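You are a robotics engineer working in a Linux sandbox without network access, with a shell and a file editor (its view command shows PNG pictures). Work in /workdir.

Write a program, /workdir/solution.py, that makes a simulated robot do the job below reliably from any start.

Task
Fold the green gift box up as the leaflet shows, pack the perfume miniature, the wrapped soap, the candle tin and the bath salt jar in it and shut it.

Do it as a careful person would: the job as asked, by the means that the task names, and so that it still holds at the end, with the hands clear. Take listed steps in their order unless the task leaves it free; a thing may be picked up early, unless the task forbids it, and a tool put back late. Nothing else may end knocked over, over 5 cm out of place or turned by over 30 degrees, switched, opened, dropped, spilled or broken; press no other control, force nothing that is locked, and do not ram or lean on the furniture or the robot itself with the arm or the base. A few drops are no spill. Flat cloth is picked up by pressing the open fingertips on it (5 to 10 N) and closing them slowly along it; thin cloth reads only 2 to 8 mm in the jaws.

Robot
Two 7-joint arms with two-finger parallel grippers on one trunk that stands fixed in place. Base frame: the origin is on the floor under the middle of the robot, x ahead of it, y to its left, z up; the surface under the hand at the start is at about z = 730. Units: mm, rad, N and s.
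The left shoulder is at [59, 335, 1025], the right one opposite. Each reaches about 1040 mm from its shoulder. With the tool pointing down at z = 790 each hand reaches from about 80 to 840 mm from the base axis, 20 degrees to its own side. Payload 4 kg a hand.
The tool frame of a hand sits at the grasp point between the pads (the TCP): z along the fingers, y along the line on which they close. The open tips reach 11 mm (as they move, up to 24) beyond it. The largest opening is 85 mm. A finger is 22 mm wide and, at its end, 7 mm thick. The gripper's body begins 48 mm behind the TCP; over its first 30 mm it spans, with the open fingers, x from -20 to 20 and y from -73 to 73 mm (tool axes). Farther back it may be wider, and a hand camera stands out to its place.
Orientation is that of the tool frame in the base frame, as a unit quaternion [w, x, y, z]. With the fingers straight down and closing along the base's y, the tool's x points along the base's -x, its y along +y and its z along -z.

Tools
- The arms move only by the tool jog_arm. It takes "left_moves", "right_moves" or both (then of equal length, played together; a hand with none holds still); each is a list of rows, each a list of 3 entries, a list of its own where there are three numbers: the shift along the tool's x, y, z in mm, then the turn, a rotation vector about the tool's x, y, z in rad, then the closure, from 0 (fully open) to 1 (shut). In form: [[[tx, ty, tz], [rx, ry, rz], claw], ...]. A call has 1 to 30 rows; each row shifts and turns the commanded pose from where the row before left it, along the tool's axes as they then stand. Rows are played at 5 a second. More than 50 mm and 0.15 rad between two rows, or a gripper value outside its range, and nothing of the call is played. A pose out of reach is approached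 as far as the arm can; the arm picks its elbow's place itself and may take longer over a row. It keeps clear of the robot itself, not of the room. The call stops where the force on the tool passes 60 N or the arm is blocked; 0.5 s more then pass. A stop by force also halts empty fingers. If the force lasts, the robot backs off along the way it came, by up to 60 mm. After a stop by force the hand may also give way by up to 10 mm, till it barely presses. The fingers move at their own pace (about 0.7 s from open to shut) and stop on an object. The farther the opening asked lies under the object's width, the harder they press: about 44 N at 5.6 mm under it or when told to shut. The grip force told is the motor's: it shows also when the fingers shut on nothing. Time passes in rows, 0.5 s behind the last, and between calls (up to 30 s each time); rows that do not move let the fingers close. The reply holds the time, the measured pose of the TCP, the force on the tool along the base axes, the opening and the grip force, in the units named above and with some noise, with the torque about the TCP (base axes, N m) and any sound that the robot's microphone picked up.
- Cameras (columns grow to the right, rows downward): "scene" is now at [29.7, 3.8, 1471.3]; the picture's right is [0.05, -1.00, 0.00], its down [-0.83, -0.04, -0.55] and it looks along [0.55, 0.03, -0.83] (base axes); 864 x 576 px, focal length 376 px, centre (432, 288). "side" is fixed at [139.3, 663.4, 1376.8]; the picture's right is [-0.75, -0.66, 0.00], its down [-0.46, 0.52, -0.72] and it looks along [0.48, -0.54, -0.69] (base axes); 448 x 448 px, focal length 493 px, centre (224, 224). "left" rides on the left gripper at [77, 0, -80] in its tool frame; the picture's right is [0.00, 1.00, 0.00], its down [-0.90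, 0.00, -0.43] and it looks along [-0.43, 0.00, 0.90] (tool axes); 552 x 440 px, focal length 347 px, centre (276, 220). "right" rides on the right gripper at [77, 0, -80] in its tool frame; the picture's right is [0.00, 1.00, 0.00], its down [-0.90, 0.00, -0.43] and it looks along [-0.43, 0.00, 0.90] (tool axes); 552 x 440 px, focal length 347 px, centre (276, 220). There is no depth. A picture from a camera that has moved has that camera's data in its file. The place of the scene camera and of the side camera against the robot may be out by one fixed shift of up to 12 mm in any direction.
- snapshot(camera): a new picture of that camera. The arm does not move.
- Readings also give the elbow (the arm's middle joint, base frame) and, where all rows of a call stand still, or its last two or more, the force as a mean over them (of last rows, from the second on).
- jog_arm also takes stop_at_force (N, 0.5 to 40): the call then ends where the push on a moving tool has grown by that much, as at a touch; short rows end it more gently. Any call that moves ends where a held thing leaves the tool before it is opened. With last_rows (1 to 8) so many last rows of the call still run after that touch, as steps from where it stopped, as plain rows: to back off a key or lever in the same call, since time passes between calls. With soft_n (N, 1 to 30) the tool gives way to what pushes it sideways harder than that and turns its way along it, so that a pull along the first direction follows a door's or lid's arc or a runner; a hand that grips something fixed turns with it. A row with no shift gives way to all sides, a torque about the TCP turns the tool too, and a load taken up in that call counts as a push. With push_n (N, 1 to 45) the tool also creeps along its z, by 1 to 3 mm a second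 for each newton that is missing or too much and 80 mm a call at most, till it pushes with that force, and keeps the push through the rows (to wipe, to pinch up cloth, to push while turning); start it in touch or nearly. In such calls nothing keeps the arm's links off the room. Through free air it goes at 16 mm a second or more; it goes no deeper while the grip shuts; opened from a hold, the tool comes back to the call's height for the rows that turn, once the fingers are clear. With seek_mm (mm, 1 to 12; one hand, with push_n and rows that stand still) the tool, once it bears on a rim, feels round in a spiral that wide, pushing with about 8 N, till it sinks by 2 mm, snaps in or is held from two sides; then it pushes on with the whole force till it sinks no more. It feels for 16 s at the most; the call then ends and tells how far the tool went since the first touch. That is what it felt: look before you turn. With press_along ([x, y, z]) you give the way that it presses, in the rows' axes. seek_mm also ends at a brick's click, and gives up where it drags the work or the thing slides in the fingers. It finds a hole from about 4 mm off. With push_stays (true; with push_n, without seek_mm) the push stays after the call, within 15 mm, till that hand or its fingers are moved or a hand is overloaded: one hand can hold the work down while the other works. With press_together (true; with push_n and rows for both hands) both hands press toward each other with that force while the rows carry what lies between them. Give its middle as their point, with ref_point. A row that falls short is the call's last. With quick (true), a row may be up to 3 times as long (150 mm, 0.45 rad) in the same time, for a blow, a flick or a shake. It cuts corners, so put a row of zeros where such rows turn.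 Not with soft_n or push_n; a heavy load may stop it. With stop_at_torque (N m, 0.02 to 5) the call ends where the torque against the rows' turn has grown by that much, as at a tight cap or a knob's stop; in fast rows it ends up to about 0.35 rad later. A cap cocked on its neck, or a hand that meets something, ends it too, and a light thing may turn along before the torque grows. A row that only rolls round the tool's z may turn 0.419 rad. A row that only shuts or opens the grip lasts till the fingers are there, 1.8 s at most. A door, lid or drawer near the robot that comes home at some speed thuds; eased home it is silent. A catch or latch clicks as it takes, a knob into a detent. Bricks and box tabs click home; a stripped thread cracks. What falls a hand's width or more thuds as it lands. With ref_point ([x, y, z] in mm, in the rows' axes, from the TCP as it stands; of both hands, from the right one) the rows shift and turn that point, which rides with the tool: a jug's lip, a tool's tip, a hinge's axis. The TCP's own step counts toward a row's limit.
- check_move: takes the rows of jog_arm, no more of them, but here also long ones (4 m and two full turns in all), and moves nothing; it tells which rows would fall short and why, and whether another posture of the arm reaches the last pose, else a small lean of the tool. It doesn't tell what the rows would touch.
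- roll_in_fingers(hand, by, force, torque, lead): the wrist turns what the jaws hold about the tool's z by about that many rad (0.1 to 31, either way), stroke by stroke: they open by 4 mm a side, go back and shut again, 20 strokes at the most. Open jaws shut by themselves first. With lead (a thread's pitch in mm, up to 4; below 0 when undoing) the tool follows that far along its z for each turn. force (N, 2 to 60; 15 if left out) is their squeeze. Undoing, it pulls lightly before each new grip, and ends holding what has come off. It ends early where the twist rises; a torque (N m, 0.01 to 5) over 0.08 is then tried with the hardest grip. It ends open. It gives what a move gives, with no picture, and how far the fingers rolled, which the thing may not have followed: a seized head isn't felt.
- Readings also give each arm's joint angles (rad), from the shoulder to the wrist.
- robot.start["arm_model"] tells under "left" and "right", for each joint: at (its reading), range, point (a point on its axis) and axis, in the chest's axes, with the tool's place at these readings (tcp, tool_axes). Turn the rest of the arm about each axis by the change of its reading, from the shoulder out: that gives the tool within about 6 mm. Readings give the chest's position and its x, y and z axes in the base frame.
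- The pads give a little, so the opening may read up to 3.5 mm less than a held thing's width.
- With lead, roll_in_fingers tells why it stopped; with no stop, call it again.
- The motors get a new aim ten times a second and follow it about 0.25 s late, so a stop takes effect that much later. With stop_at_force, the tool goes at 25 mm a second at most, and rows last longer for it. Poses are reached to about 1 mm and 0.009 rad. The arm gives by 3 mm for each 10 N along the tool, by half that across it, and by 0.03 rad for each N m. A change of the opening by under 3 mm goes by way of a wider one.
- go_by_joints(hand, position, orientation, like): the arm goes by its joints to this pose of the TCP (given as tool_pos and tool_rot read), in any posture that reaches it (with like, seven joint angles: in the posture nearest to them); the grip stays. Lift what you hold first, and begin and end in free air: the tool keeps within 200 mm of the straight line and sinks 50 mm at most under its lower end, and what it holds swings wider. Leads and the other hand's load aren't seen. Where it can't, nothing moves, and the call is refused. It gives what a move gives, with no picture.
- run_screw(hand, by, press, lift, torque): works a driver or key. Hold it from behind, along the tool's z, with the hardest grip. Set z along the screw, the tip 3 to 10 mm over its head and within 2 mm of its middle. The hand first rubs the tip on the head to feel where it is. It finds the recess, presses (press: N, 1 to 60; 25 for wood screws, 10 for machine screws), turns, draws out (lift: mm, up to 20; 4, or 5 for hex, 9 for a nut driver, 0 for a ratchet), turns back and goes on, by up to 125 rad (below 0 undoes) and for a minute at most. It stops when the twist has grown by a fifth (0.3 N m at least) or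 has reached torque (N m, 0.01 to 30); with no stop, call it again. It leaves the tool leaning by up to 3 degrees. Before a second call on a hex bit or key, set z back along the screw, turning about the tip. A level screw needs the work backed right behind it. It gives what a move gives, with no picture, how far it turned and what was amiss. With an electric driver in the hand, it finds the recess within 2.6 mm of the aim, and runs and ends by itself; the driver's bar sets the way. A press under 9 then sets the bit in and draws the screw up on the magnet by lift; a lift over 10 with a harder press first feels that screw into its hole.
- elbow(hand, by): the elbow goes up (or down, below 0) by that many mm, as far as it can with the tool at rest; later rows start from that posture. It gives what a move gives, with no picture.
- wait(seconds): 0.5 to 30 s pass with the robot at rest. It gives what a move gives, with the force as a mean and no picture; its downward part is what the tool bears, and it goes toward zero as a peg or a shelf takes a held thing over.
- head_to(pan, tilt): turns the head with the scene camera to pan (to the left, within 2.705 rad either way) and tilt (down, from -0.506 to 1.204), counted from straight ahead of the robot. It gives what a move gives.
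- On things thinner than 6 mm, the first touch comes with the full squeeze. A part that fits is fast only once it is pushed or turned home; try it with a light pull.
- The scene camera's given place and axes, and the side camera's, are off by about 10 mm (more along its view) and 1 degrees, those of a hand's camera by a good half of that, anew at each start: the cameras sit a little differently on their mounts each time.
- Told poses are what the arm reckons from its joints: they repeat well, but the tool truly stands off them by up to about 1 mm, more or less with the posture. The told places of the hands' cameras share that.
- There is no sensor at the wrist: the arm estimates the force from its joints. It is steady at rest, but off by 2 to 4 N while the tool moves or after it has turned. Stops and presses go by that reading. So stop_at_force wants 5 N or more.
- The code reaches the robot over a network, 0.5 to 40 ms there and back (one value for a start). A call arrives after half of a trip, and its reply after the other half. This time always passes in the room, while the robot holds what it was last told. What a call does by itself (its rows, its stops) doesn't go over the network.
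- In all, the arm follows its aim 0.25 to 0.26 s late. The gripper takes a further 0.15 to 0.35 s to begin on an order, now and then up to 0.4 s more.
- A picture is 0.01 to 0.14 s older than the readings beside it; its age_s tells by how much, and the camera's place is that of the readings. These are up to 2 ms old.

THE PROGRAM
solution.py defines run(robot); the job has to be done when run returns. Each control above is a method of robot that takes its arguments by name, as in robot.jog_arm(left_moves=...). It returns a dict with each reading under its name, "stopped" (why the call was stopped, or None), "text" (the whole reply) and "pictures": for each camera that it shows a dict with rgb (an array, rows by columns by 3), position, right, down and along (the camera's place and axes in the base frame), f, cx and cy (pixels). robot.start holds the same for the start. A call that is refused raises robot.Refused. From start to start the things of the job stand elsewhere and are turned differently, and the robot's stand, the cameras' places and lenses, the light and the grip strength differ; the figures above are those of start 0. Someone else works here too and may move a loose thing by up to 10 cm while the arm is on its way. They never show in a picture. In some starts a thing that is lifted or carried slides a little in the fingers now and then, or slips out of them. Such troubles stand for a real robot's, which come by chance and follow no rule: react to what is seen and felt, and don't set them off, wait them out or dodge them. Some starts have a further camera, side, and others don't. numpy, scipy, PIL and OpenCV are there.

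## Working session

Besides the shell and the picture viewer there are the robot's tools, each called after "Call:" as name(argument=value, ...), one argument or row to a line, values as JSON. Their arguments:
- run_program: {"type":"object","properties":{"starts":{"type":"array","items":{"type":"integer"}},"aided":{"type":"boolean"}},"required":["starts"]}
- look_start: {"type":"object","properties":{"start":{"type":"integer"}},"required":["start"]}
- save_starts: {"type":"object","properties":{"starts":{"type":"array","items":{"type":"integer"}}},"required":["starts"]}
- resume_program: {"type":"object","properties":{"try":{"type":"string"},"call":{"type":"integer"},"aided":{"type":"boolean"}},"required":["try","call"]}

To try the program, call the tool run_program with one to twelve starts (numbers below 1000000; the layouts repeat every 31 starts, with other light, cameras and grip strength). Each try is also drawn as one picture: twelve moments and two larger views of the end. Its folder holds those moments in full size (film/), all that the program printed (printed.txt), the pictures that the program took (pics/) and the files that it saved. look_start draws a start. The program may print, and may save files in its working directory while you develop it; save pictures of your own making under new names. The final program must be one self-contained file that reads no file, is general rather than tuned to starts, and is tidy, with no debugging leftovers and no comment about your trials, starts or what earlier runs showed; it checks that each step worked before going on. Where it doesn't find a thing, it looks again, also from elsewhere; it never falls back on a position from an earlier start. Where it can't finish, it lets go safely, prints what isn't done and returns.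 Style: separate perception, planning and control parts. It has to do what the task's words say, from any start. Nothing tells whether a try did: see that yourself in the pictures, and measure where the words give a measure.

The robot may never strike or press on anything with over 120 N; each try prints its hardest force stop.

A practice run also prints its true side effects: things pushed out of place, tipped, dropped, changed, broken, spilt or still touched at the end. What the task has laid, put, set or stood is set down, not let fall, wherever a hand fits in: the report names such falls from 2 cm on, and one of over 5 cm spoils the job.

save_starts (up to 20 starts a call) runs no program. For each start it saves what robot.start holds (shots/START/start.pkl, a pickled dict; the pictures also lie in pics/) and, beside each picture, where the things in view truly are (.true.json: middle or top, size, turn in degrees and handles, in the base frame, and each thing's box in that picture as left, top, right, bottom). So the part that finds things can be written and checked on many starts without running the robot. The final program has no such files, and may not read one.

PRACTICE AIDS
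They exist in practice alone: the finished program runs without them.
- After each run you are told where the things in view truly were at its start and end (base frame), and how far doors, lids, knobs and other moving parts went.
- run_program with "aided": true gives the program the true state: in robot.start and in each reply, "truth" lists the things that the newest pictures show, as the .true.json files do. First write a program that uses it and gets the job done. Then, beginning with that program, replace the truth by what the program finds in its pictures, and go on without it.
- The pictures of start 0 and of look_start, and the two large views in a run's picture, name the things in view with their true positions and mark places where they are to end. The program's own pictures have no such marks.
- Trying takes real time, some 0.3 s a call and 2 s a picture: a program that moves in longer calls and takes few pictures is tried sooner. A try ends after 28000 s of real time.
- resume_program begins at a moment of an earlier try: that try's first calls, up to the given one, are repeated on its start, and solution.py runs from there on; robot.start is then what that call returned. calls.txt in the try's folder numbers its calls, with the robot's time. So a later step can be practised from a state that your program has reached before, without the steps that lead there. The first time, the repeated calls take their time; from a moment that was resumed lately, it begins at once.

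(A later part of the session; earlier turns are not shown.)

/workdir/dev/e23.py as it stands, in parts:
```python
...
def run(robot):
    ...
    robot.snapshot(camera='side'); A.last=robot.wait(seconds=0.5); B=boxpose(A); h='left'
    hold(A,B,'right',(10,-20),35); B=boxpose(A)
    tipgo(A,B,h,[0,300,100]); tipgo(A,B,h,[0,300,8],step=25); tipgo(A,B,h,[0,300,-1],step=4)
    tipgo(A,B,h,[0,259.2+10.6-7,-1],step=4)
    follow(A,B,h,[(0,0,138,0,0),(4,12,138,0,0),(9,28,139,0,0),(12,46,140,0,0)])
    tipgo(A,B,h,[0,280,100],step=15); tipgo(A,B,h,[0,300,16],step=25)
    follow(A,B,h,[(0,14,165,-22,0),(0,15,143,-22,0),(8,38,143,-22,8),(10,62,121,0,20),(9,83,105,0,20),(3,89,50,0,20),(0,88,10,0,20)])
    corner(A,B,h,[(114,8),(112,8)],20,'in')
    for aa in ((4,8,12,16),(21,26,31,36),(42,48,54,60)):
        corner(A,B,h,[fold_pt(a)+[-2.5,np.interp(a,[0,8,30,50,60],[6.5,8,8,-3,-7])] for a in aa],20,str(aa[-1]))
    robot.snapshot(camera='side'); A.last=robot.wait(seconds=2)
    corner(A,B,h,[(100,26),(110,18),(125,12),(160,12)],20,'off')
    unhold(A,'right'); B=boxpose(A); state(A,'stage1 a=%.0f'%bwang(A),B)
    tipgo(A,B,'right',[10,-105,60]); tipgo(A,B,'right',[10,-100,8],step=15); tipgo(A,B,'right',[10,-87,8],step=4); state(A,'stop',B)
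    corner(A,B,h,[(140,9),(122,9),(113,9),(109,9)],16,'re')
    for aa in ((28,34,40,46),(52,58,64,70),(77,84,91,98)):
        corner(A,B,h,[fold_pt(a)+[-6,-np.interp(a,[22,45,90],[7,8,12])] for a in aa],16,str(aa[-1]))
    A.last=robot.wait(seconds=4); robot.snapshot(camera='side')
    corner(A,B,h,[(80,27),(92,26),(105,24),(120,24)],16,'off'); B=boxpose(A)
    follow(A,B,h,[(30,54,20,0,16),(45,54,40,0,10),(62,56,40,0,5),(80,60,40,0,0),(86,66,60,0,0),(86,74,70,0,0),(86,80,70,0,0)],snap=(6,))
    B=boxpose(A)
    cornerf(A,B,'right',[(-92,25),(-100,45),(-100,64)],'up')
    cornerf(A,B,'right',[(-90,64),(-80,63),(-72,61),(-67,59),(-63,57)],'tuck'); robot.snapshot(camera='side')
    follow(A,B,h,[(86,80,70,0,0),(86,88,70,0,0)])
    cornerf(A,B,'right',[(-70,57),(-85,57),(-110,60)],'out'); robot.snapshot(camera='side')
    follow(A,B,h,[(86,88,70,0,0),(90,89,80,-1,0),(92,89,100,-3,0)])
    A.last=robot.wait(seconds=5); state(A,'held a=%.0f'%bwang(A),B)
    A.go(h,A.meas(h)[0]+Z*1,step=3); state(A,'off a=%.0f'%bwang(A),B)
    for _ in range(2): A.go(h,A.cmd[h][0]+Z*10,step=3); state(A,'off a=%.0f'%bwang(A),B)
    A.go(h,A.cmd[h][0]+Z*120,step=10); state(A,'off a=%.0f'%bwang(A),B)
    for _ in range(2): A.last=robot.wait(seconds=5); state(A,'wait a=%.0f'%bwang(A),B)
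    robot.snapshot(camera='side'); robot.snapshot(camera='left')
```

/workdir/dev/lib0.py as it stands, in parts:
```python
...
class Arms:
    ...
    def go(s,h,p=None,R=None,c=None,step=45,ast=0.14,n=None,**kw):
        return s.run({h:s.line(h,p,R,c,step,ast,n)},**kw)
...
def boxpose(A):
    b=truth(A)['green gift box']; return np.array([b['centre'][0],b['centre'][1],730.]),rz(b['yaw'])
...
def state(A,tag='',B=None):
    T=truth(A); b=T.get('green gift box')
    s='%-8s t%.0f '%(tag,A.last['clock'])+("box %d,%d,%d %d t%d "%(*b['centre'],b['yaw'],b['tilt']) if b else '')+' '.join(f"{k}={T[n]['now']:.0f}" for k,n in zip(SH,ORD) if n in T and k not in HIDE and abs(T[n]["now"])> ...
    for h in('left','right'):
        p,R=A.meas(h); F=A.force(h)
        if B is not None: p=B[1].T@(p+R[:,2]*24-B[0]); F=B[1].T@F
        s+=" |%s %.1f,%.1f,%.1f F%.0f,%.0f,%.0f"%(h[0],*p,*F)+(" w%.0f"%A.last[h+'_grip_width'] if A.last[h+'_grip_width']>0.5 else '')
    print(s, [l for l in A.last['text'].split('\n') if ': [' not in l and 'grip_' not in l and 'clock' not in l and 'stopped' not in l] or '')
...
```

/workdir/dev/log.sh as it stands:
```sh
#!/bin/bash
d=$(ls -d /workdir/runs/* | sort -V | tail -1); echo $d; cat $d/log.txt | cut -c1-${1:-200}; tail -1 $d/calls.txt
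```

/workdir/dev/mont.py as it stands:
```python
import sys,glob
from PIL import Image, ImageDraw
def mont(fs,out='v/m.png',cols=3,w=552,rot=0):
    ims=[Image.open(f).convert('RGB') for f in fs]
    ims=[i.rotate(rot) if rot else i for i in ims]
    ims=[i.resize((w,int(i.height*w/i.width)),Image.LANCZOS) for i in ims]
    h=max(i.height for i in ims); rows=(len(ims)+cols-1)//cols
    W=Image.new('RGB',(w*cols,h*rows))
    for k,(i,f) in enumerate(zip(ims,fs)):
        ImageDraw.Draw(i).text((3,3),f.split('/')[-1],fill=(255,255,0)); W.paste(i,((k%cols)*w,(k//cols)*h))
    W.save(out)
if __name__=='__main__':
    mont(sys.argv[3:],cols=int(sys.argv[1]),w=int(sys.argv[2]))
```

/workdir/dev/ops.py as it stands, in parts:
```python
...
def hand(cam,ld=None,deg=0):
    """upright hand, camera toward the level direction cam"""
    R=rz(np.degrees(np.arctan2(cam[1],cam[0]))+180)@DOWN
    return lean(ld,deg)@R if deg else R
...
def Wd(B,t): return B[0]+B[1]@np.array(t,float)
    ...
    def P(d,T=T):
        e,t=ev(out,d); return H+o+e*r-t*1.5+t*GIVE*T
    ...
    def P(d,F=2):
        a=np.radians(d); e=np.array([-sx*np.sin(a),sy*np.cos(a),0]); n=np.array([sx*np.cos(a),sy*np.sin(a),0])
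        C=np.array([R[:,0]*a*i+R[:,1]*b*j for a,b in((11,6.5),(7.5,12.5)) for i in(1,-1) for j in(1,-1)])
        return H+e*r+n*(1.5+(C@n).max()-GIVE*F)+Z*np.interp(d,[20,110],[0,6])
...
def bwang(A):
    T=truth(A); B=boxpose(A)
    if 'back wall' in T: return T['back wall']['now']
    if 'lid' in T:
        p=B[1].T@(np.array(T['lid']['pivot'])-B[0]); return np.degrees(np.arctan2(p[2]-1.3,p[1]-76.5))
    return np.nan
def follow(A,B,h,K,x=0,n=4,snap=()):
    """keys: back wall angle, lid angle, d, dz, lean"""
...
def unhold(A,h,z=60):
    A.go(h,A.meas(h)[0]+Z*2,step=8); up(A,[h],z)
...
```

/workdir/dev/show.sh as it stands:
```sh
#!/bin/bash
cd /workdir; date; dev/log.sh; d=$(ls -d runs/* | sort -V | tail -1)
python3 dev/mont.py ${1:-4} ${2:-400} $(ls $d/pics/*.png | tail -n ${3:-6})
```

View /workdir/v/m.png

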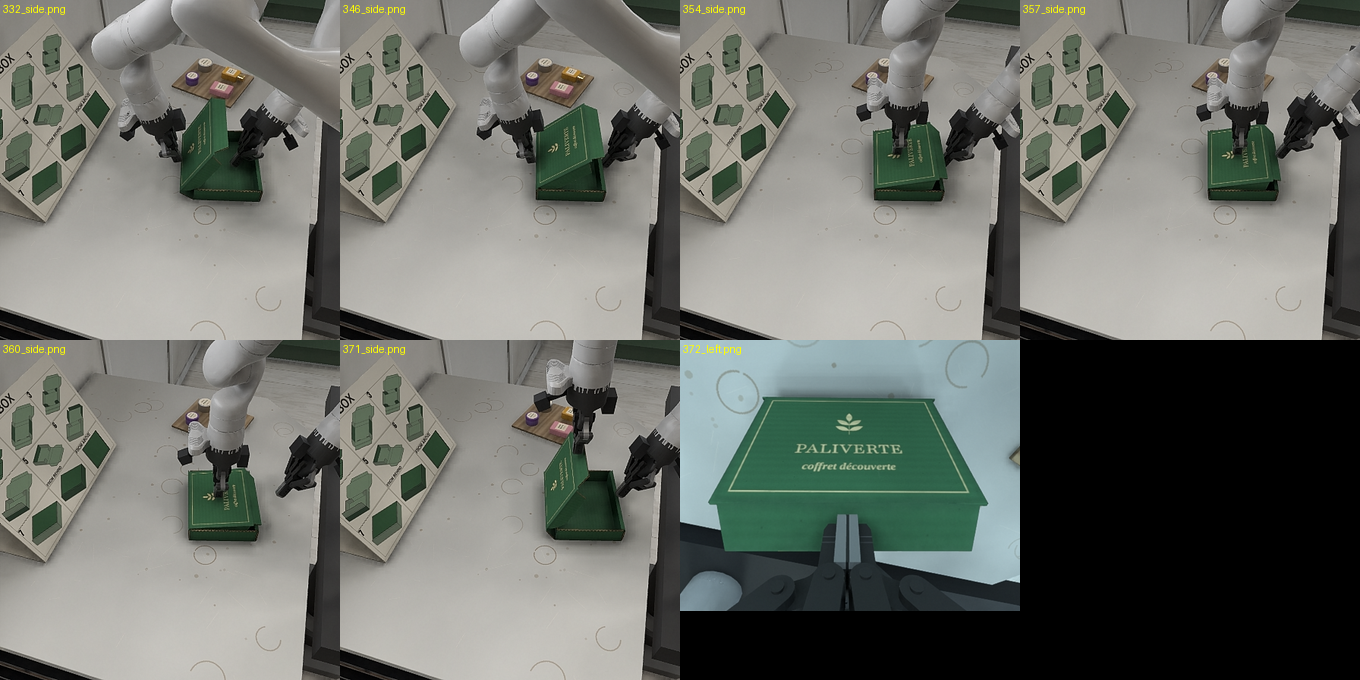

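```bash
cd /workdir; python3 - <<'E'
s=open('dev/e23.py').read()
a=s.index("    follow(A,B,h,[(30,54,20,0,16)"); b=s.index("    A.last=robot.wait(seconds=5); state(A,'held")
new='''    follow(A,B,h,[(30,50,14,0,16),(48,50,14,0,16),(66,54,14,0,16),(84,60,14,0,14),(90,70,14,0,12),(90,78,14,-2,12)])
    A.go(h,A.cmd[h][0]-Z*10,step=3); state(A,'pin a=%.0f'%bwang(A),B); robot.snapshot(camera='side')
    B=boxpose(A); g='right'
    def fr(y,z,ln):
        R=B[1]@hand([0,-1],[0,-1],ln); return (Wd(B,[0,y,z])-R@[-10.6,0,24],R,1)
    A.run({g:[fr(-95,25,25),fr(-100,40,18),fr(-102,44,11),fr(-102,44,5)]})
    A.run({g:[fr(y,44,5) for y in(-92,-87,-83,-79,-75)]}); state(A,'t1 a=%.0f'%bwang(A),B)
    A.run({g:[fr(y,44,5) for y in(-71,-67,-63)]}); state(A,'t2 a=%.0f'%bwang(A),B); robot.snapshot(camera='side')
    def roll(l0,l1):
        p,R=A.cmd[h]; c=p+R@[3,0,24]; P=[]
        for ln in np.linspace(l0,l1,4)[1:]:
            Q=B[1]@hand([0,1],[0,1],ln+1e-6); P.append((c-Q@[3,0,24]-Z*0.3*(l0-ln),Q,1))
        A.run({h:P}); state(A,'roll a=%.0f'%bwang(A),B)
    roll(12,6); roll(6,0)
    A.run({g:[fr(-70,45,5),fr(-80,48,5),fr(-85,75,5),fr(-60,80,5),fr(-40,80,5)]}); state(A,'out a=%.0f'%bwang(A),B); robot.snapshot(camera='side')
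    A.run({g:[fr(-40,z,5) for z in(70,62,56,50,45,40,35,31)]}); state(A,'press a=%.0f'%bwang(A),B)
    unhold(A,h,120); h=g
'''
s=s[:a]+new+s[b:]
s=s.replace("(42,48,54,60)):","(41,46)):").replace("[0,8,30,50,60],[6.5,8,8,-3,-7]","[0,8,30,50],[6.5,8,8,6]")
open('dev/e24.py','w').write(s)
E
cat dev/lib0.py dev/ops.py dev/e24.py > solution.py
```

```text
(no output)
```

Call:
resume_program(
  try="runs/036_start22",
  call=257,
  aided=true,
)

```text
start 22: the program crashed; ended at 489 s after 49 calls; force stops 0; side effects: coffret front is still touched; coffret lid is still touched; picture: runs/039_start22/film.png
truly, at the start (base frame, mm): green gift box middle [383.0, 244.0, 731.0], turned -58.0 degrees; perfume miniature middle [448.0, -196.0, 749.0], turned 75.0 degrees; green gift box inside top [384.0, 245.0, 733.0], turned -58.0 degrees; wrapped soap middle [470.0, -114.0, 749.0], turned 79.0 degrees; candle tin middle [544.0, -222.0, 750.0], turned 75.0 degrees; bath salt jar middle [566.0, -141.0, 751.0], turned 75.0 degrees; goods board middle [505.0, -168.0, 734.0], turned 75.0 degrees; green gift box lid middle [541.0, 342.0, 731.0], turned to 0.0 degrees (shut 90.0, open 0.0); green gift box right lid wing middle [599.0, 254.0, 731.0], turned to 0.0 degrees (shut 90.0, open 0.0); green gift box back wall middle [464.0, 295.0, 731.0], turned to -0.0 degrees (shut 90.0, open 0.0); green gift box right back ear middle [525.0, 196.0, 731.0], turned to 0.0 degrees (shut 90.0, open 0.0); green gift box lid flap middle [614.0, 388.0, 731.0], turned to 0.0 degrees (shut 90.0, open 0.0); green gift box left lid wing middle [487.0, 434.0, 731.0], turned to 0.0 degrees (shut 90.0, open 0.0); green gift box left back ear middle [403.0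, 392.0, 731.0], turned to 0.0 degrees (shut 90.0, open 0.0); green gift box right side middle [444.0, 146.0, 731.0], turned to 0.0 degrees (shut 90.0, open 0.0); gift box leaflet middle [848.0, 229.0, 863.0], turned -90.0 degrees
truly, at the end (base frame, mm): green gift box middle [401.0, 171.0, 731.0], turned -76.0 degrees; perfume miniature middle [448.0, -196.0, 749.0], turned 75.0 degrees; wrapped soap middle [470.0, -114.0, 749.0], turned 79.0 degrees; candle tin middle [544.0, -222.0, 750.0], turned 75.0 degrees; bath salt jar middle [566.0, -141.0, 751.0], turned 75.0 degrees; green gift box front wall middle [326.0, 152.0, 751.0], turned to 89.2 degrees (shut 90.0, open 0.0); green gift box wall top middle [329.0, 153.0, 770.0], turned to 87.7 degrees (shut 90.0, open 0.0); green gift box inner wall middle [333.0, 154.0, 751.0], turned to 91.2 degrees (shut 90.0, open 0.0); green gift box lid flap middle [330.0, 153.0, 785.0], turned to 51.4 degrees (shut 90.0, open 0.0); green gift box back wall middle [476.0, 190.0, 750.0], turned to 86.5 degrees (shut 90.0, open 0.0); green gift box lid middle [409.0, 173.0, 782.0], turned to 83.5 degrees (shut 90.0, open 0.0); green gift box right lid wing middle [427.0, 83.0, 768.0], turned to 91.1 degrees (shut 90.0, open 0.0); green gift box left lid wing middle [381.0, 261.0, 768.0], turned to 89.7 degrees (shut 90.0, open 0.0); green gift box right side middle [424.0, 77.0, 751.0], turned to 88.9 degrees (shut 90.0, open 0.0); green gift box left side middle [377.0, 265.0, 751.0], turned to 88.9 degrees (shut 90.0, open 0.0); gift box leaflet middle [848.0, 229.0, 863.0], turned -90.0 degrees
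truly, parts that move: green gift box lid turns from 90 (shut) to 0 (open) degrees: 0 at the start, 0 to 86.4 on the way, 83.5 at the end; green gift box right lid wing turns from 90 (shut) to 0 (open) degrees: 0 at the start, 0 to 91.1 on the way, 91.1 at the end; green gift box back wall turns from 90 (shut) to 0 (open) degrees: -0 at the start, -0 to 90.9 on the way, 86.5 at the end; green gift box right back ear turns from 90 (shut) to 0 (open) degrees: 0 at the start, 0 to 96.5 on the way, 94.1 at the end; green gift box lid flap turns from 90 (shut) to 0 (open) degrees: 0 at the start, 0 to 90.2 on the way, 51.4 at the end; green gift box left lid wing turns from 90 (shut) to 0 (open) degrees: 0 at the start, 0 to 89.8 on the way, 89.7 at the end; green gift box left back ear turns from 90 (shut) to 0 (open) degrees: 0 at the start, 0 to 96.8 on the way, 94.5 at the end; green gift box right side turns from 90 (shut) to 0 (open) degrees: 0 at the start, 0 to 88.9 on the way, 88.9 at the end
Traceback (most recent call last):
  File "solution.py", line 268, in run
    A.run({g:[fr(-95,25,25),fr(-100,40,18),fr(-102,44,11),fr(-102,44,5)]})
    ~~~~~^^^^^^^^^^^^^^^^^^^^^^^^^^^^^^^^^^^^^^^^^^^^^^^^^^^^^^^^^^^^^^^^^
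  File "solution.py", line 27, in run
    s.last=s.r.jog_arm(**a,**kw)
           ~~~~~~~~~~~^^^^^^^^^^
Refused: row 1 steps farther than a row can; nothing moved
```

```bash
cd /workdir; dev/show.sh 3 400 6 | tail -n +10 | sed 's/Lbe=9[0-9] //; s/Rbe=9[0-9] //; s/WT=88 //'
```

```text
3/89/50 a=7 t451 box 402,172,731 -76 t0 Lid=84 Fl=51 |l -0.0,126.1,49.4 F-3,3,2 |r 8.7,-19.6,8.1 F2,-2,35 
0/88/10 a=6 t453 box 402,172,731 -76 t0 Lid=84 |l 0.8,128.2,8.0 F-2,2,0 |r 8.7,-19.6,8.1 F1,-2,34 
in a=6 c116.4,8.3 t454 box 402,172,731 -76 t0 Lid=86 |l 0.3,126.4,4.8 F-0,6,1 |r 8.7,-19.6,8.1 F2,-2,34 
16 a=17 c115.0,19.0 t456 box 402,172,731 -76 t0 Lid=76 |l -0.1,125.0,15.5 F-1,4,-3 |r 8.6,-19.6,8.1 F1,-2,34 
36 a=33 c109.3,30.7 t457 box 402,172,731 -76 t0 Lid=65 |l -0.9,119.3,27.2 F-3,7,0 |r 8.6,-19.6,8.1 F1,-2,34 
46 a=40 c105.4,35.1 t458 box 402,172,731 -76 t0 Lid=65 |l -0.4,115.4,31.6 F-3,6,-2 |r 8.6,-19.6,8.1 F1,-2,34 
off a=20 c161.1,12.3 t462 box 402,172,731 -76 t0 Lid=49 |l 0.3,171.1,8.7 F-3,-0,2 |r 8.6,-19.6,8.1 F1,-3,35 
stage1 a=20 t464 box 401,171,732 -76 t0 Lid=49 Fl=52 |l 0.4,172.5,8.8 F-2,-1,2 |r 8.9,-18.8,60.4 F-2,-0,-1 
stop     t469 box 402,172,732 -76 t0 Lid=50 Fl=52 |l 0.4,172.5,8.8 F-1,2,0 |r 9.3,-87.6,8.2 F0,1,-0 
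re a=27 c109.8,8.9 t471 box 401,171,732 -76 t0 Lid=70 |l 0.6,119.9,5.9 F-2,2,1 |r 9.4,-87.6,8.3 F-1,0,-1 
46 a=36 c101.6,20.8 t472 box 398,171,734 -76 t2 Lid=60 |l 0.1,111.8,18.0 F-1,8,0 |r 8.7,-90.8,8.0 F0,-5,1 
70 a=64 c87.7,27.1 t474 box 397,171,732 -76 t0 Lid=47 |l 0.2,97.9,24.3 F-2,6,1 |r 8.6,-91.3,8.0 F0,-5,2 
98 a=91 c71.8,28.5 t475 box 395,171,731 -76 t0 Lid=48 Fl=52 |l -0.3,82.0,25.7 F-3,9,2 |r 8.5,-93.0,8.0 F1,-7,1 
off a=49 c120.8,23.8 t481 box 401,171,731 -76 t0 Lid=47 |l 0.6,131.0,20.9 F-2,0,-1 |r 9.3,-87.4,8.6 F1,0,0 
48/50/14 a=49 t482 box 401,171,731 -76 t0 Lid=47 Fl=52 |l 0.3,112.2,40.8 F-3,1,0 |r 9.3,-87.5,8.6 F-1,-1,1 
66/54/14 a=67 t484 box 400,171,732 -76 t0 Lid=47 |l 0.7,97.5,45.9 F-1,2,-0 |r 9.4,-87.9,8.5 F-1,-1,1 
84/60/14 a=83 t485 box 400,171,731 -76 t0 Lid=57 Fl=52 |l 0.7,81.8,46.1 F-3,4,2 |r 9.4,-87.9,8.5 F-1,-2,-0 
90/70/14 a=90 t486 box 400,171,731 -76 t0 Lid=65 Fl=51 |l 1.0,75.6,43.7 F-3,2,4 |r 9.4,-87.9,8.5 F-0,-2,-0 
90/78/14 a=90 t488 box 400,171,731 -76 t0 Lid=75 Fl=51 |l 0.9,74.3,42.0 F-2,1,6 |r 9.5,-87.8,8.5 F-0,-2,0 
pin a=86 t489 box 401,171,731 -76 t0 Lid=84 Fl=51 |l 1.1,76.5,40.7 F-3,2,22 |r 9.5,-87.7,8.7 F-1,-0,-0 
305 488.9 s snapshot
```

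View /workdir/v/m.png

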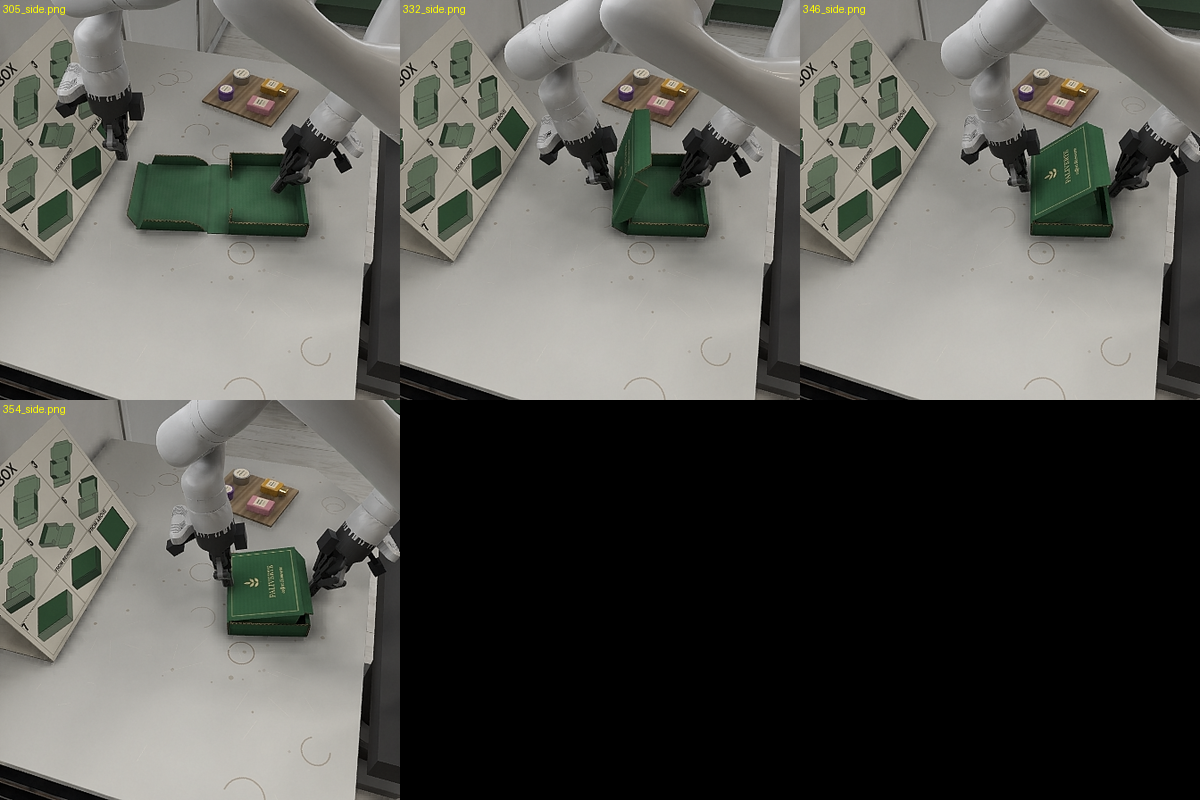

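```bash
cd /workdir; ls dev; cat dev/lib0.py; cat dev/ops.py
```

```text
e1.py
e10.py
e11.py
e12.py
e13.py
e14.py
e15.py
e16.py
e17.py
e18.py
e19.py
e2.py
e20.py
e21.py
e22.py
e23.py
e24.py
e3.py
e4.py
e5.py
e6.py
e7.py
e8.py
e9.py
kin.py
lib0.py
log.sh
mont.py
ops.py
rect.py
show.sh
import numpy as np, time, json
from scipy.spatial.transform import Rotation as Rot
np.set_printoptions(suppress=True,precision=1,linewidth=200)
def quat2R(q): return Rot.from_quat([q[1],q[2],q[3],q[0]]).as_matrix()
def rx(d): return Rot.from_euler('x',d,degrees=True).as_matrix()
def ry(d): return Rot.from_euler('y',d,degrees=True).as_matrix()
def rz(d): return Rot.from_euler('z',d,degrees=True).as_matrix()
DOWN=np.diag([-1.,1,-1])
class Arms:
    def __init__(s,robot):
        s.r=robot; s.last=robot.start; s.cmd={}; s.claw={}
        for h in('left','right'):
            s.sync(h); s.claw[h]=float(np.clip(1-robot.start[h+'_grip_width']/85.,0,1))
    def meas(s,h): return np.array(s.last[h+'_tool_pos'],float),quat2R(s.last[h+'_tool_rot'])
    def sync(s,h): s.cmd[h]=s.meas(h)
    def force(s,h): return np.array(s.last[h+'_force'])
    def run(s,paths,**kw):
        """paths: hand -> list of (p,R,claw) one a row"""
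        n=max(len(v) for v in paths.values())
        for i in range(0,n,30):
            a={}
            for h,P in paths.items():
                P=P+[P[-1]]*(n-len(P)); p,R=s.cmd[h]; rows=[]
                for q,Q,c in P[i:i+30]:
                    rows.append([(R.T@(q-p)).tolist(),Rot.from_matrix(R.T@Q).as_rotvec().tolist(),float(c)]); p,R=q,Q
                a[h+'_moves']=rows; s.cmd[h]=(p,R); s.claw[h]=c
            s.last=s.r.jog_arm(**a,**kw)
            if s.last['stopped']:
                print('STOPPED',s.last['stopped'][:90])
                for h in paths: s.sync(h)
                return False
            bad=False
            for h in paths:
                p,R=s.meas(h); e=np.linalg.norm(p-s.cmd[h][0]); ea=Rot.from_matrix(R.T@s.cmd[h][1]).magnitude()
                if e>40 or 'out of reach' in s.last['text']:
                    bad=True; print('SHORT',h,e,ea,[l for l in s.last['text'].split('\n') if ': [' not in l and 'grip_' not in l]); s.sync(h)
            if bad: raise Short()
        return True
    def line(s,h,p=None,R=None,c=None,step=45,ast=0.14,n=None,frm=None):
        p0,R0,c0=frm if frm is not None else (*s.cmd[h],s.claw[h])
        p=p0 if p is None else np.array(p,float); R=R0 if R is None else R; c=c0 if c is None else c
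        rv=Rot.from_matrix(R0.T@R).as_rotvec()
        n=n or max(1,int(np.ceil(max(np.linalg.norm(p-p0)/step,np.linalg.norm(rv)/ast))))
        return [(p0+(p-p0)*k/n,R0@Rot.from_rotvec(rv*k/n).as_matrix(),c) for k in range(1,n+1)]
    def go(s,h,p=None,R=None,c=None,step=45,ast=0.14,n=None,**kw):
        return s.run({h:s.line(h,p,R,c,step,ast,n)},**kw)
def truth(A): return {t['name'].replace('green gift box ',''):t for t in A.last['truth']}
def boxpose(A):
    b=truth(A)['green gift box']; return np.array([b['centre'][0],b['centre'][1],730.]),rz(b['yaw'])
ORD=['left side','right side','left front ear','right front ear','left back ear','right back ear','front wall','wall top','inner wall','back wall','lid','left lid wing','right lid wing','lid flap']
SH=["Ls","Rs","Lfe","Rfe","Lbe","Rbe","FW","WT","IW","BW","Lid","Lw","Rw","Fl"]; HIDE=set()
def state(A,tag='',B=None):
    T=truth(A); b=T.get('green gift box')
    s='%-8s t%.0f '%(tag,A.last['clock'])+("box %d,%d,%d %d t%d "%(*b['centre'],b['yaw'],b['tilt']) if b else '')+' '.join(f"{k}={T[n]['now']:.0f}" for k,n in zip(SH,ORD) if n in T and k not in HIDE and abs(T[n]["now"])>0.5)
    for h in('left','right'):
        p,R=A.meas(h); F=A.force(h)
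        if B is not None: p=B[1].T@(p+R[:,2]*24-B[0]); F=B[1].T@F
        s+=" |%s %.1f,%.1f,%.1f F%.0f,%.0f,%.0f"%(h[0],*p,*F)+(" w%.0f"%A.last[h+'_grip_width'] if A.last[h+'_grip_width']>0.5 else '')
    print(s, [l for l in A.last['text'].split('\n') if ': [' not in l and 'grip_' not in l and 'clock' not in l and 'stopped' not in l] or '')
def tool(zdir,ydir):
    z=np.array(zdir,float); z/=np.linalg.norm(z); y=np.array(ydir,float); y-=z*(y@z); y/=np.linalg.norm(y); return np.c_[np.cross(y,z),y,z]
import builtins
_log=open('log.txt','w')
def print(*a,**k): builtins.print(*a,file=_log,flush=True,**k)

def yawed(A,h,p,psi,c=None,psi0=None):
    """path to a vertical pose, turning the way that the wrist allows"""
    p0,R0=A.cmd[h]; a0=np.degrees(np.arctan2(-R0[1,0],-R0[0,0])); a0=(a0-360 if a0>40 else a0) if h=='right' else (a0+360 if a0<-40 else a0)
    n=max(1,int(abs(psi-a0)/60)+1); out=[]; f=(p0,R0,A.claw[h])
    for k in range(1,n+1):
        seg=A.line(h,p0+(np.array(p)-p0)*k/n,rz(a0+(psi-a0)*k/n)@DOWN,c,frm=f); out+=seg; f=seg[-1]
    return out
def R2q(R):
    q=Rot.from_matrix(R).as_quat(); return [q[3],q[0],q[1],q[2]]
def posture(A,h,p,R):
    """go by joints to a pose, elbow up, wrist roll within its range"""
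    sg=1 if h=='left' else -1
    j1=-sg*np.arctan2(p[1]-sg*330,p[0]-60); psi=np.arctan2(-R[1,0],-R[0,0])
    j7=(np.pi-sg*psi-j1+np.pi)%(2*np.pi)-np.pi
    like=[j1+0.0,0.5,-0.0,1.5,0.0,1.1,float(np.clip(j7,-2.9,2.9))]
    A.last=A.r.go_by_joints(hand=h,position=list(map(float,p)),orientation=R2q(R),like=like); A.sync(h)
    print('posture',h,np.round(like,2).tolist(),A.last[h+'_joint angles'],A.last['stopped'],A.last['clock'])
class Short(Exception): pass

def tipgo(A,B,h,t,R=None,**kw):
    R=A.cmd[h][1] if R is None else R
    return A.go(h,B[0]+B[1]@np.array(t,float)-R[:,2]*24,R,**kw)
def press(A,h,N,it=3):
    for _ in range(it):
        F=A.force(h); e=F-[0,0,N]
        if np.linalg.norm(e)<2.5: break
        A.go(h,A.cmd[h][0]+0.5*e,step=4)
def tips(A,B,h,pts,R=None,c=None):
    R=A.cmd[h][1] if R is None else R
    return [(B[0]+B[1]@np.array(t,float)-R[:,2]*24,R,A.claw[h] if c is None else c) for t in pts]
Z=np.array([0,0,1.]); GIVE=0.6
def lean(d,deg):
    """rotation that leans an upright hand's top toward the level direction d"""
    d=np.array([d[0],d[1],0.]); return Rot.from_rotvec(np.cross(Z,d/np.linalg.norm(d))*np.radians(deg)).as_matrix()
def hand(cam,ld=None,deg=0):
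    """upright hand, camera toward the level direction cam"""
    R=rz(np.degrees(np.arctan2(cam[1],cam[0]))+180)@DOWN
    return lean(ld,deg)@R if deg else R
def psi_of(h,R):
    a=Rot.from_matrix(R@DOWN.T).as_quat(); a=np.degrees(2*np.arctan2(a[2],a[3]))
    return (a+15)%360-15 if h=='left' else (a-15)%360-345
def turnpath(A,h,p,R,c=None):
    p0,R0=A.cmd[h]; a0,a1=psi_of(h,R0),psi_of(h,R)
    t0=Rot.from_matrix(R0@(rz(a0)@DOWN).T).as_rotvec(); t1=Rot.from_matrix(R@(rz(a1)@DOWN).T).as_rotvec()
    n=int(max(np.linalg.norm(p-p0)/45,(abs(np.radians(a1-a0))+np.linalg.norm(t1-t0))/0.135))+1
    return [(p0+(p-p0)*s,Rot.from_rotvec(t0+(t1-t0)*s).as_matrix()@rz(a0+(a1-a0)*s)@DOWN,A.claw[h] if c is None else c) for s in np.arange(1,n+1)/n]
def Wd(B,t): return B[0]+B[1]@np.array(t,float)
def up(A,hs,z=110):
    P={}
    for h in hs:
        p,R=A.cmd[h]; t=(p+R[:,2]*24)[2]-730
        if t<z-1: P[h]=A.line(h,p+Z*(z-t),step=25)
    if P: A.run(P)
def over(A,B,tg,z=110):
    """tg: hand -> (xy in box frame, R in box frame[, claw])"""
    up(A,tg,z)
    A.run({h:turnpath(A,h,Wd(B,[v[0][0],v[0][1],z])-(B[1]@v[1])[:,2]*24,B[1]@v[1],v[2] if len(v)>2 else 1) for h,v in tg.items()})
def tip(A,B,h):
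    p,R=A.meas(h); return B[1].T@(p+R[:,2]*24-B[0])
def hold(A,B,h,xy,N):
    tipgo(A,B,h,[*xy,16],step=30); tipgo(A,B,h,[*xy,1],step=4); press(A,h,N)
def ev(out,d):
    a=np.radians(d); return out*np.cos(a)+Z*np.sin(a), -out*np.sin(a)+Z*np.cos(a)
def raise_flap(A,B,h,H,out,L,N=16,T=7,top=65):
    H=np.array([*H,0.]); out=np.array([*out,0.]); o=out*10.6
    tipgo(A,B,h,H+o+out*(L+8)+Z*8,step=30); tipgo(A,B,h,H+o+out*(L+8)-Z*0.5,step=3)
    tipgo(A,B,h,H+o+out*(L-GIVE*N)-Z*0.5,step=4); state(A,'in',B)
    pts=[]
    for d in np.linspace(0,top,17)[1:]:
        e,t=ev(out,d); pts.append(H+o+e*(L-GIVE*N*np.interp(d,[0,25,65],[1,.88,.56]))+t*GIVE*T*np.interp(d,[0,14,25,40],[0,.57,.86,1]))
    A.run({h:tips(A,B,h,pts)}); state(A,'arc',B)
    tipgo(A,B,h,H+o+out*(L+5)+Z*(L*0.8),step=10); state(A,'off',B)
def overfold(A,B,h,H,out,L,target,T=7,r=None):
    H=np.array([*H,1.5]); out=np.array([*out,0.]); o=out*10.6; r=r or L*0.72
    def P(d,T=T):
        e,t=ev(out,d); return H+o+e*r-t*1.5+t*GIVE*T
    tipgo(A,B,h,H+o+out*(L+5)+Z*5,step=12)
    # edge against the finger's face, then the finger's corner against the wall
    pts=[H+o+out*(L*np.cos(np.radians(d))-GIVE*T)+Z*(5+(r-5)*(d-25)/65) for d in np.linspace(25,90,9)]
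    pts+=[P(d) for d in np.arange(98,target-3,8)]+[P(target-3)]
    A.run({h:tips(A,B,h,pts)})
    for _ in range(5):
        c=tip(A,boxpose(A),h)-H-o; u,z=c@out,c[2]; a=np.degrees(np.arctan2(z,u)+np.arcsin(1.5/np.hypot(u,z))); state(A,'ov %.0f'%a,B)
        if a>target-1.5: break
        A.go(h,A.cmd[h][0]+B[1]@ev(out,a)[1]*min(6,np.radians(target-a)*r*1.5+0.5),step=3)
    A.run({h:tips(A,B,h,[P(d,0) for d in np.arange(target-10,70,-15)]+[H+o+out*22+Z*r])}); state(A,'rest',B)
def fold_ear(A,B,h,sx,sy,target=150,r=27,z=8):
    H=np.array([96.5*sx,73.3*sy,z]); R=B[1].T@A.cmd[h][1]
    def P(d,F=2):
        a=np.radians(d); e=np.array([-sx*np.sin(a),sy*np.cos(a),0]); n=np.array([sx*np.cos(a),sy*np.sin(a),0])
        C=np.array([R[:,0]*a*i+R[:,1]*b*j for a,b in((11,6.5),(7.5,12.5)) for i in(1,-1) for j in(1,-1)])
        return H+e*r+n*(1.5+(C@n).max()-GIVE*F)+Z*np.interp(d,[20,110],[0,6])
    tipgo(A,B,h,H+[sx*45,-sy*8,0],step=25)
    A.run({h:tips(A,B,h,[P(d) for d in np.linspace(-65,target,19)])}); state(A,'ear',B)
    A.run({h:tips(A,B,h,[P(d,0) for d in np.linspace(target-15,50,6)])}); state(A,'rest',B)
def crease(A,B,h,H,out,r,target=150,T=20,secs=4):
    H=np.array([*H,1.5]); out=np.array([*out,0.]); o=out*10.6
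    def P(d,T):
        e,t=ev(out,d); return H+o+e*r-t*1.5+t*GIVE*T
    A.run({h:tips(A,B,h,[P(d,np.interp(d,[80,135,target],[4,7,T])) for d in np.linspace(80,target,8)])})
    A.last=A.r.wait(seconds=secs); state(A,'held',B)
    A.run({h:tips(A,B,h,[P(d,0) for d in np.linspace(target-10,70,5)]+[H+o+out*20+Z*r])}); state(A,'rest',B)
def lift_chain(A,B,h,x=0,N=9,T=3):
    H=np.array([x,-76.5,0]); out=np.array([0,-1.,0]); o=out*10.6; L=81.5
    tipgo(A,B,h,H+o+out*(L+8)+Z*8,step=30); tipgo(A,B,h,H+o+out*(L+8)-Z*0.5,step=3)
    tipgo(A,B,h,H+o+out*(L-GIVE*N)-Z*0.5,step=4); state(A,'in',B)
    pts=[]
    for d in np.linspace(0,60,19)[1:]:
        e,t=ev(out,d); pts.append(H+o+e*(L-GIVE*N)+t*GIVE*T*np.interp(d,[0,14,25,40],[0,.57,.86,1]))
    A.run({h:tips(A,B,h,pts)}); state(A,'arc',B)
def resync(A,h,dz=45):
    A.go(h,A.cmd[h][0]+Z*dz,step=15); A.last=A.r.wait(seconds=0.5); A.sync(h)
def cmdtip(A,B,h):
    p,R=A.cmd[h]; return B[1].T@(p+R[:,2]*24-B[0])
def raise2(A,B,h,H,out,L,N=16,top=62,lead=7):
    H=np.array([*H,0.]); out=np.array([*out,0.]); o=out*10.6; F=lambda:B[1].T@A.force(h)
    tipgo(A,B,h,H+o+out*(L+8)+Z*8,step=30); tipgo(A,B,h,H+o+out*(L+8)-Z*2,step=4)
    z0=tip(A,B,h)[2]; H[2]=z0; state(A,'table',B)
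    tipgo(A,B,h,H+o+out*(L+6)+Z*1,n=1); F0=F(); d=0.6*N
    for _ in range(4):
        tipgo(A,B,h,H+o+out*(L-d)+Z*0.5,step=4); f=(F()-F0)@out; state(A,'in %.0f'%f,B)
        if f>N-2: break
        d+=min(8,0.75*(N-f))
    Lm=(tip(A,B,h)-H-o)@out; give=Lm-(L-d); print('L',Lm,'give',give)
    pts=[]
    for a in np.linspace(0,top,15)[1:]:
        e,t=ev(out,a); pts.append(H+o+Z*0.5+e*(L-give*np.interp(a,[0,25,65],[1,.88,.5]))+out*(Lm-L)+t*lead*np.interp(a,[0,14,25],[0,.7,1]))
    A.run({h:tips(A,B,h,pts)}); state(A,'arc',B)
    tipgo(A,B,h,H+o+out*(L+5)+Z*(L*0.8),step=10); state(A,'off',B)
def fold(A,w,H,out,L,N,secs,target=150):
    raise2(A,boxpose(A),w,H,out,L,N); B=boxpose(A); T=6
    H3=np.array([*H,1.5]); o3=np.array([*out,0.]); r=L*0.7
    tipgo(A,B,w,H3+o3*(L+15.6)+Z*5,step=12)
    A.run({w:tips(A,B,w,[H3+o3*(10.6+L*np.cos(np.radians(d))-GIVE*T)+Z*(5+(r-5)*(d-25)/65) for d in np.linspace(25,80,8)])}); state(A,'80',B)
    crease(A,B,w,H,out,r,target=target,T=14,secs=secs)
def lidpt(a,th,d):
    """point on the lid's outer face, d from its hinge"""
    a,b=np.radians(a),np.radians(a+th)
    return np.array([0,76.5+38*np.cos(a)+d*np.cos(b)+1.5*np.sin(b),1.5+38*np.sin(a)+d*np.sin(b)-1.5*np.cos(b)])
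def bwang(A):
    T=truth(A); B=boxpose(A)
    if 'back wall' in T: return T['back wall']['now']
    if 'lid' in T:
        p=B[1].T@(np.array(T['lid']['pivot'])-B[0]); return np.degrees(np.arctan2(p[2]-1.3,p[1]-76.5))
    return np.nan
def follow(A,B,h,K,x=0,n=4,snap=()):
    """keys: back wall angle, lid angle, d, dz, lean"""
    K=np.array(K,float)
    for k in range(1,len(K)):
        pts=[]; m=max(n,int(abs(K[k][4]-K[k-1][4])/7)+1)
        for s in np.arange(1,m+1)/m:
            a,th,d,dz,ln=K[k-1]+s*(K[k]-K[k-1]); R=B[1]@hand([0,1],[0,1],ln)
            pts.append((Wd(B,lidpt(a,th,d)+[x,0,dz])-R@[-10.6,0,24],R,1))
        A.run({h:pts}); state(A,'%d/%d/%d a=%.0f'%(*K[k][:3],bwang(A)),B)
        if k in snap: A.r.snapshot(camera='side')
def unhold(A,h,z=60):
    A.go(h,A.meas(h)[0]+Z*2,step=8); up(A,[h],z)
def ear2(A,B,h,sx,sy,start=-65,target=160,r=27,z=10,F=5,secs=4):
    H=np.array([96.5*sx,73.3*sy,z]); R=B[1].T@A.cmd[h][1]
    def P(d,F=2):
        a=np.radians(d); e=np.array([-sx*np.sin(a),sy*np.cos(a),0]); n=np.array([sx*np.cos(a),sy*np.sin(a),0])
        C=np.array([R[:,0]*a*i+R[:,1]*b*j for a,b in((11,6.5),(7.5,12.5)) for i in(1,-1) for j in(1,-1)])
        return H+e*r+n*(1.5+(C@n).max()-GIVE*F)+Z*np.interp(d,[20,110],[0,6])
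    tipgo(A,B,h,P(start,0),step=20)
    A.run({h:tips(A,B,h,[P(d,np.interp(d,[140,target],[2,F])) for d in np.linspace(start,target,int((target-start)/12)+1)])})
    A.last=A.r.wait(seconds=secs); state(A,'ear',B)
    A.run({h:tips(A,B,h,[P(d,0) for d in np.linspace(target-15,70,6)])}); state(A,'rest',B)
def cornerf(A,B,h,pts,tag,x=0):
    R=A.cmd[h][1]; A.run({h:[(Wd(B,[x,q[0],q[1]])-R@[-10.6,0,24],R,1) for q in pts]}); state(A,'%s a=%.0f'%(tag,bwang(A)),B)
def corner(A,B,h,pts,ln,tag,x=0):
    P=[]
    for q in pts:
        R=B[1]@hand([0,1],[0,1],(q[2] if len(q)>2 else ln)+1e-6); P.append((Wd(B,[x,q[0],q[1]])-R@[-10.6,0,24],R,1))
    A.run({h:P}); p,R=A.meas(h); c=B[1].T@(p+R@[-10.6,0,24]-B[0]); state(A,'%s a=%.0f c%.1f,%.1f'%(tag,bwang(A),c[1],c[2]),B)
```

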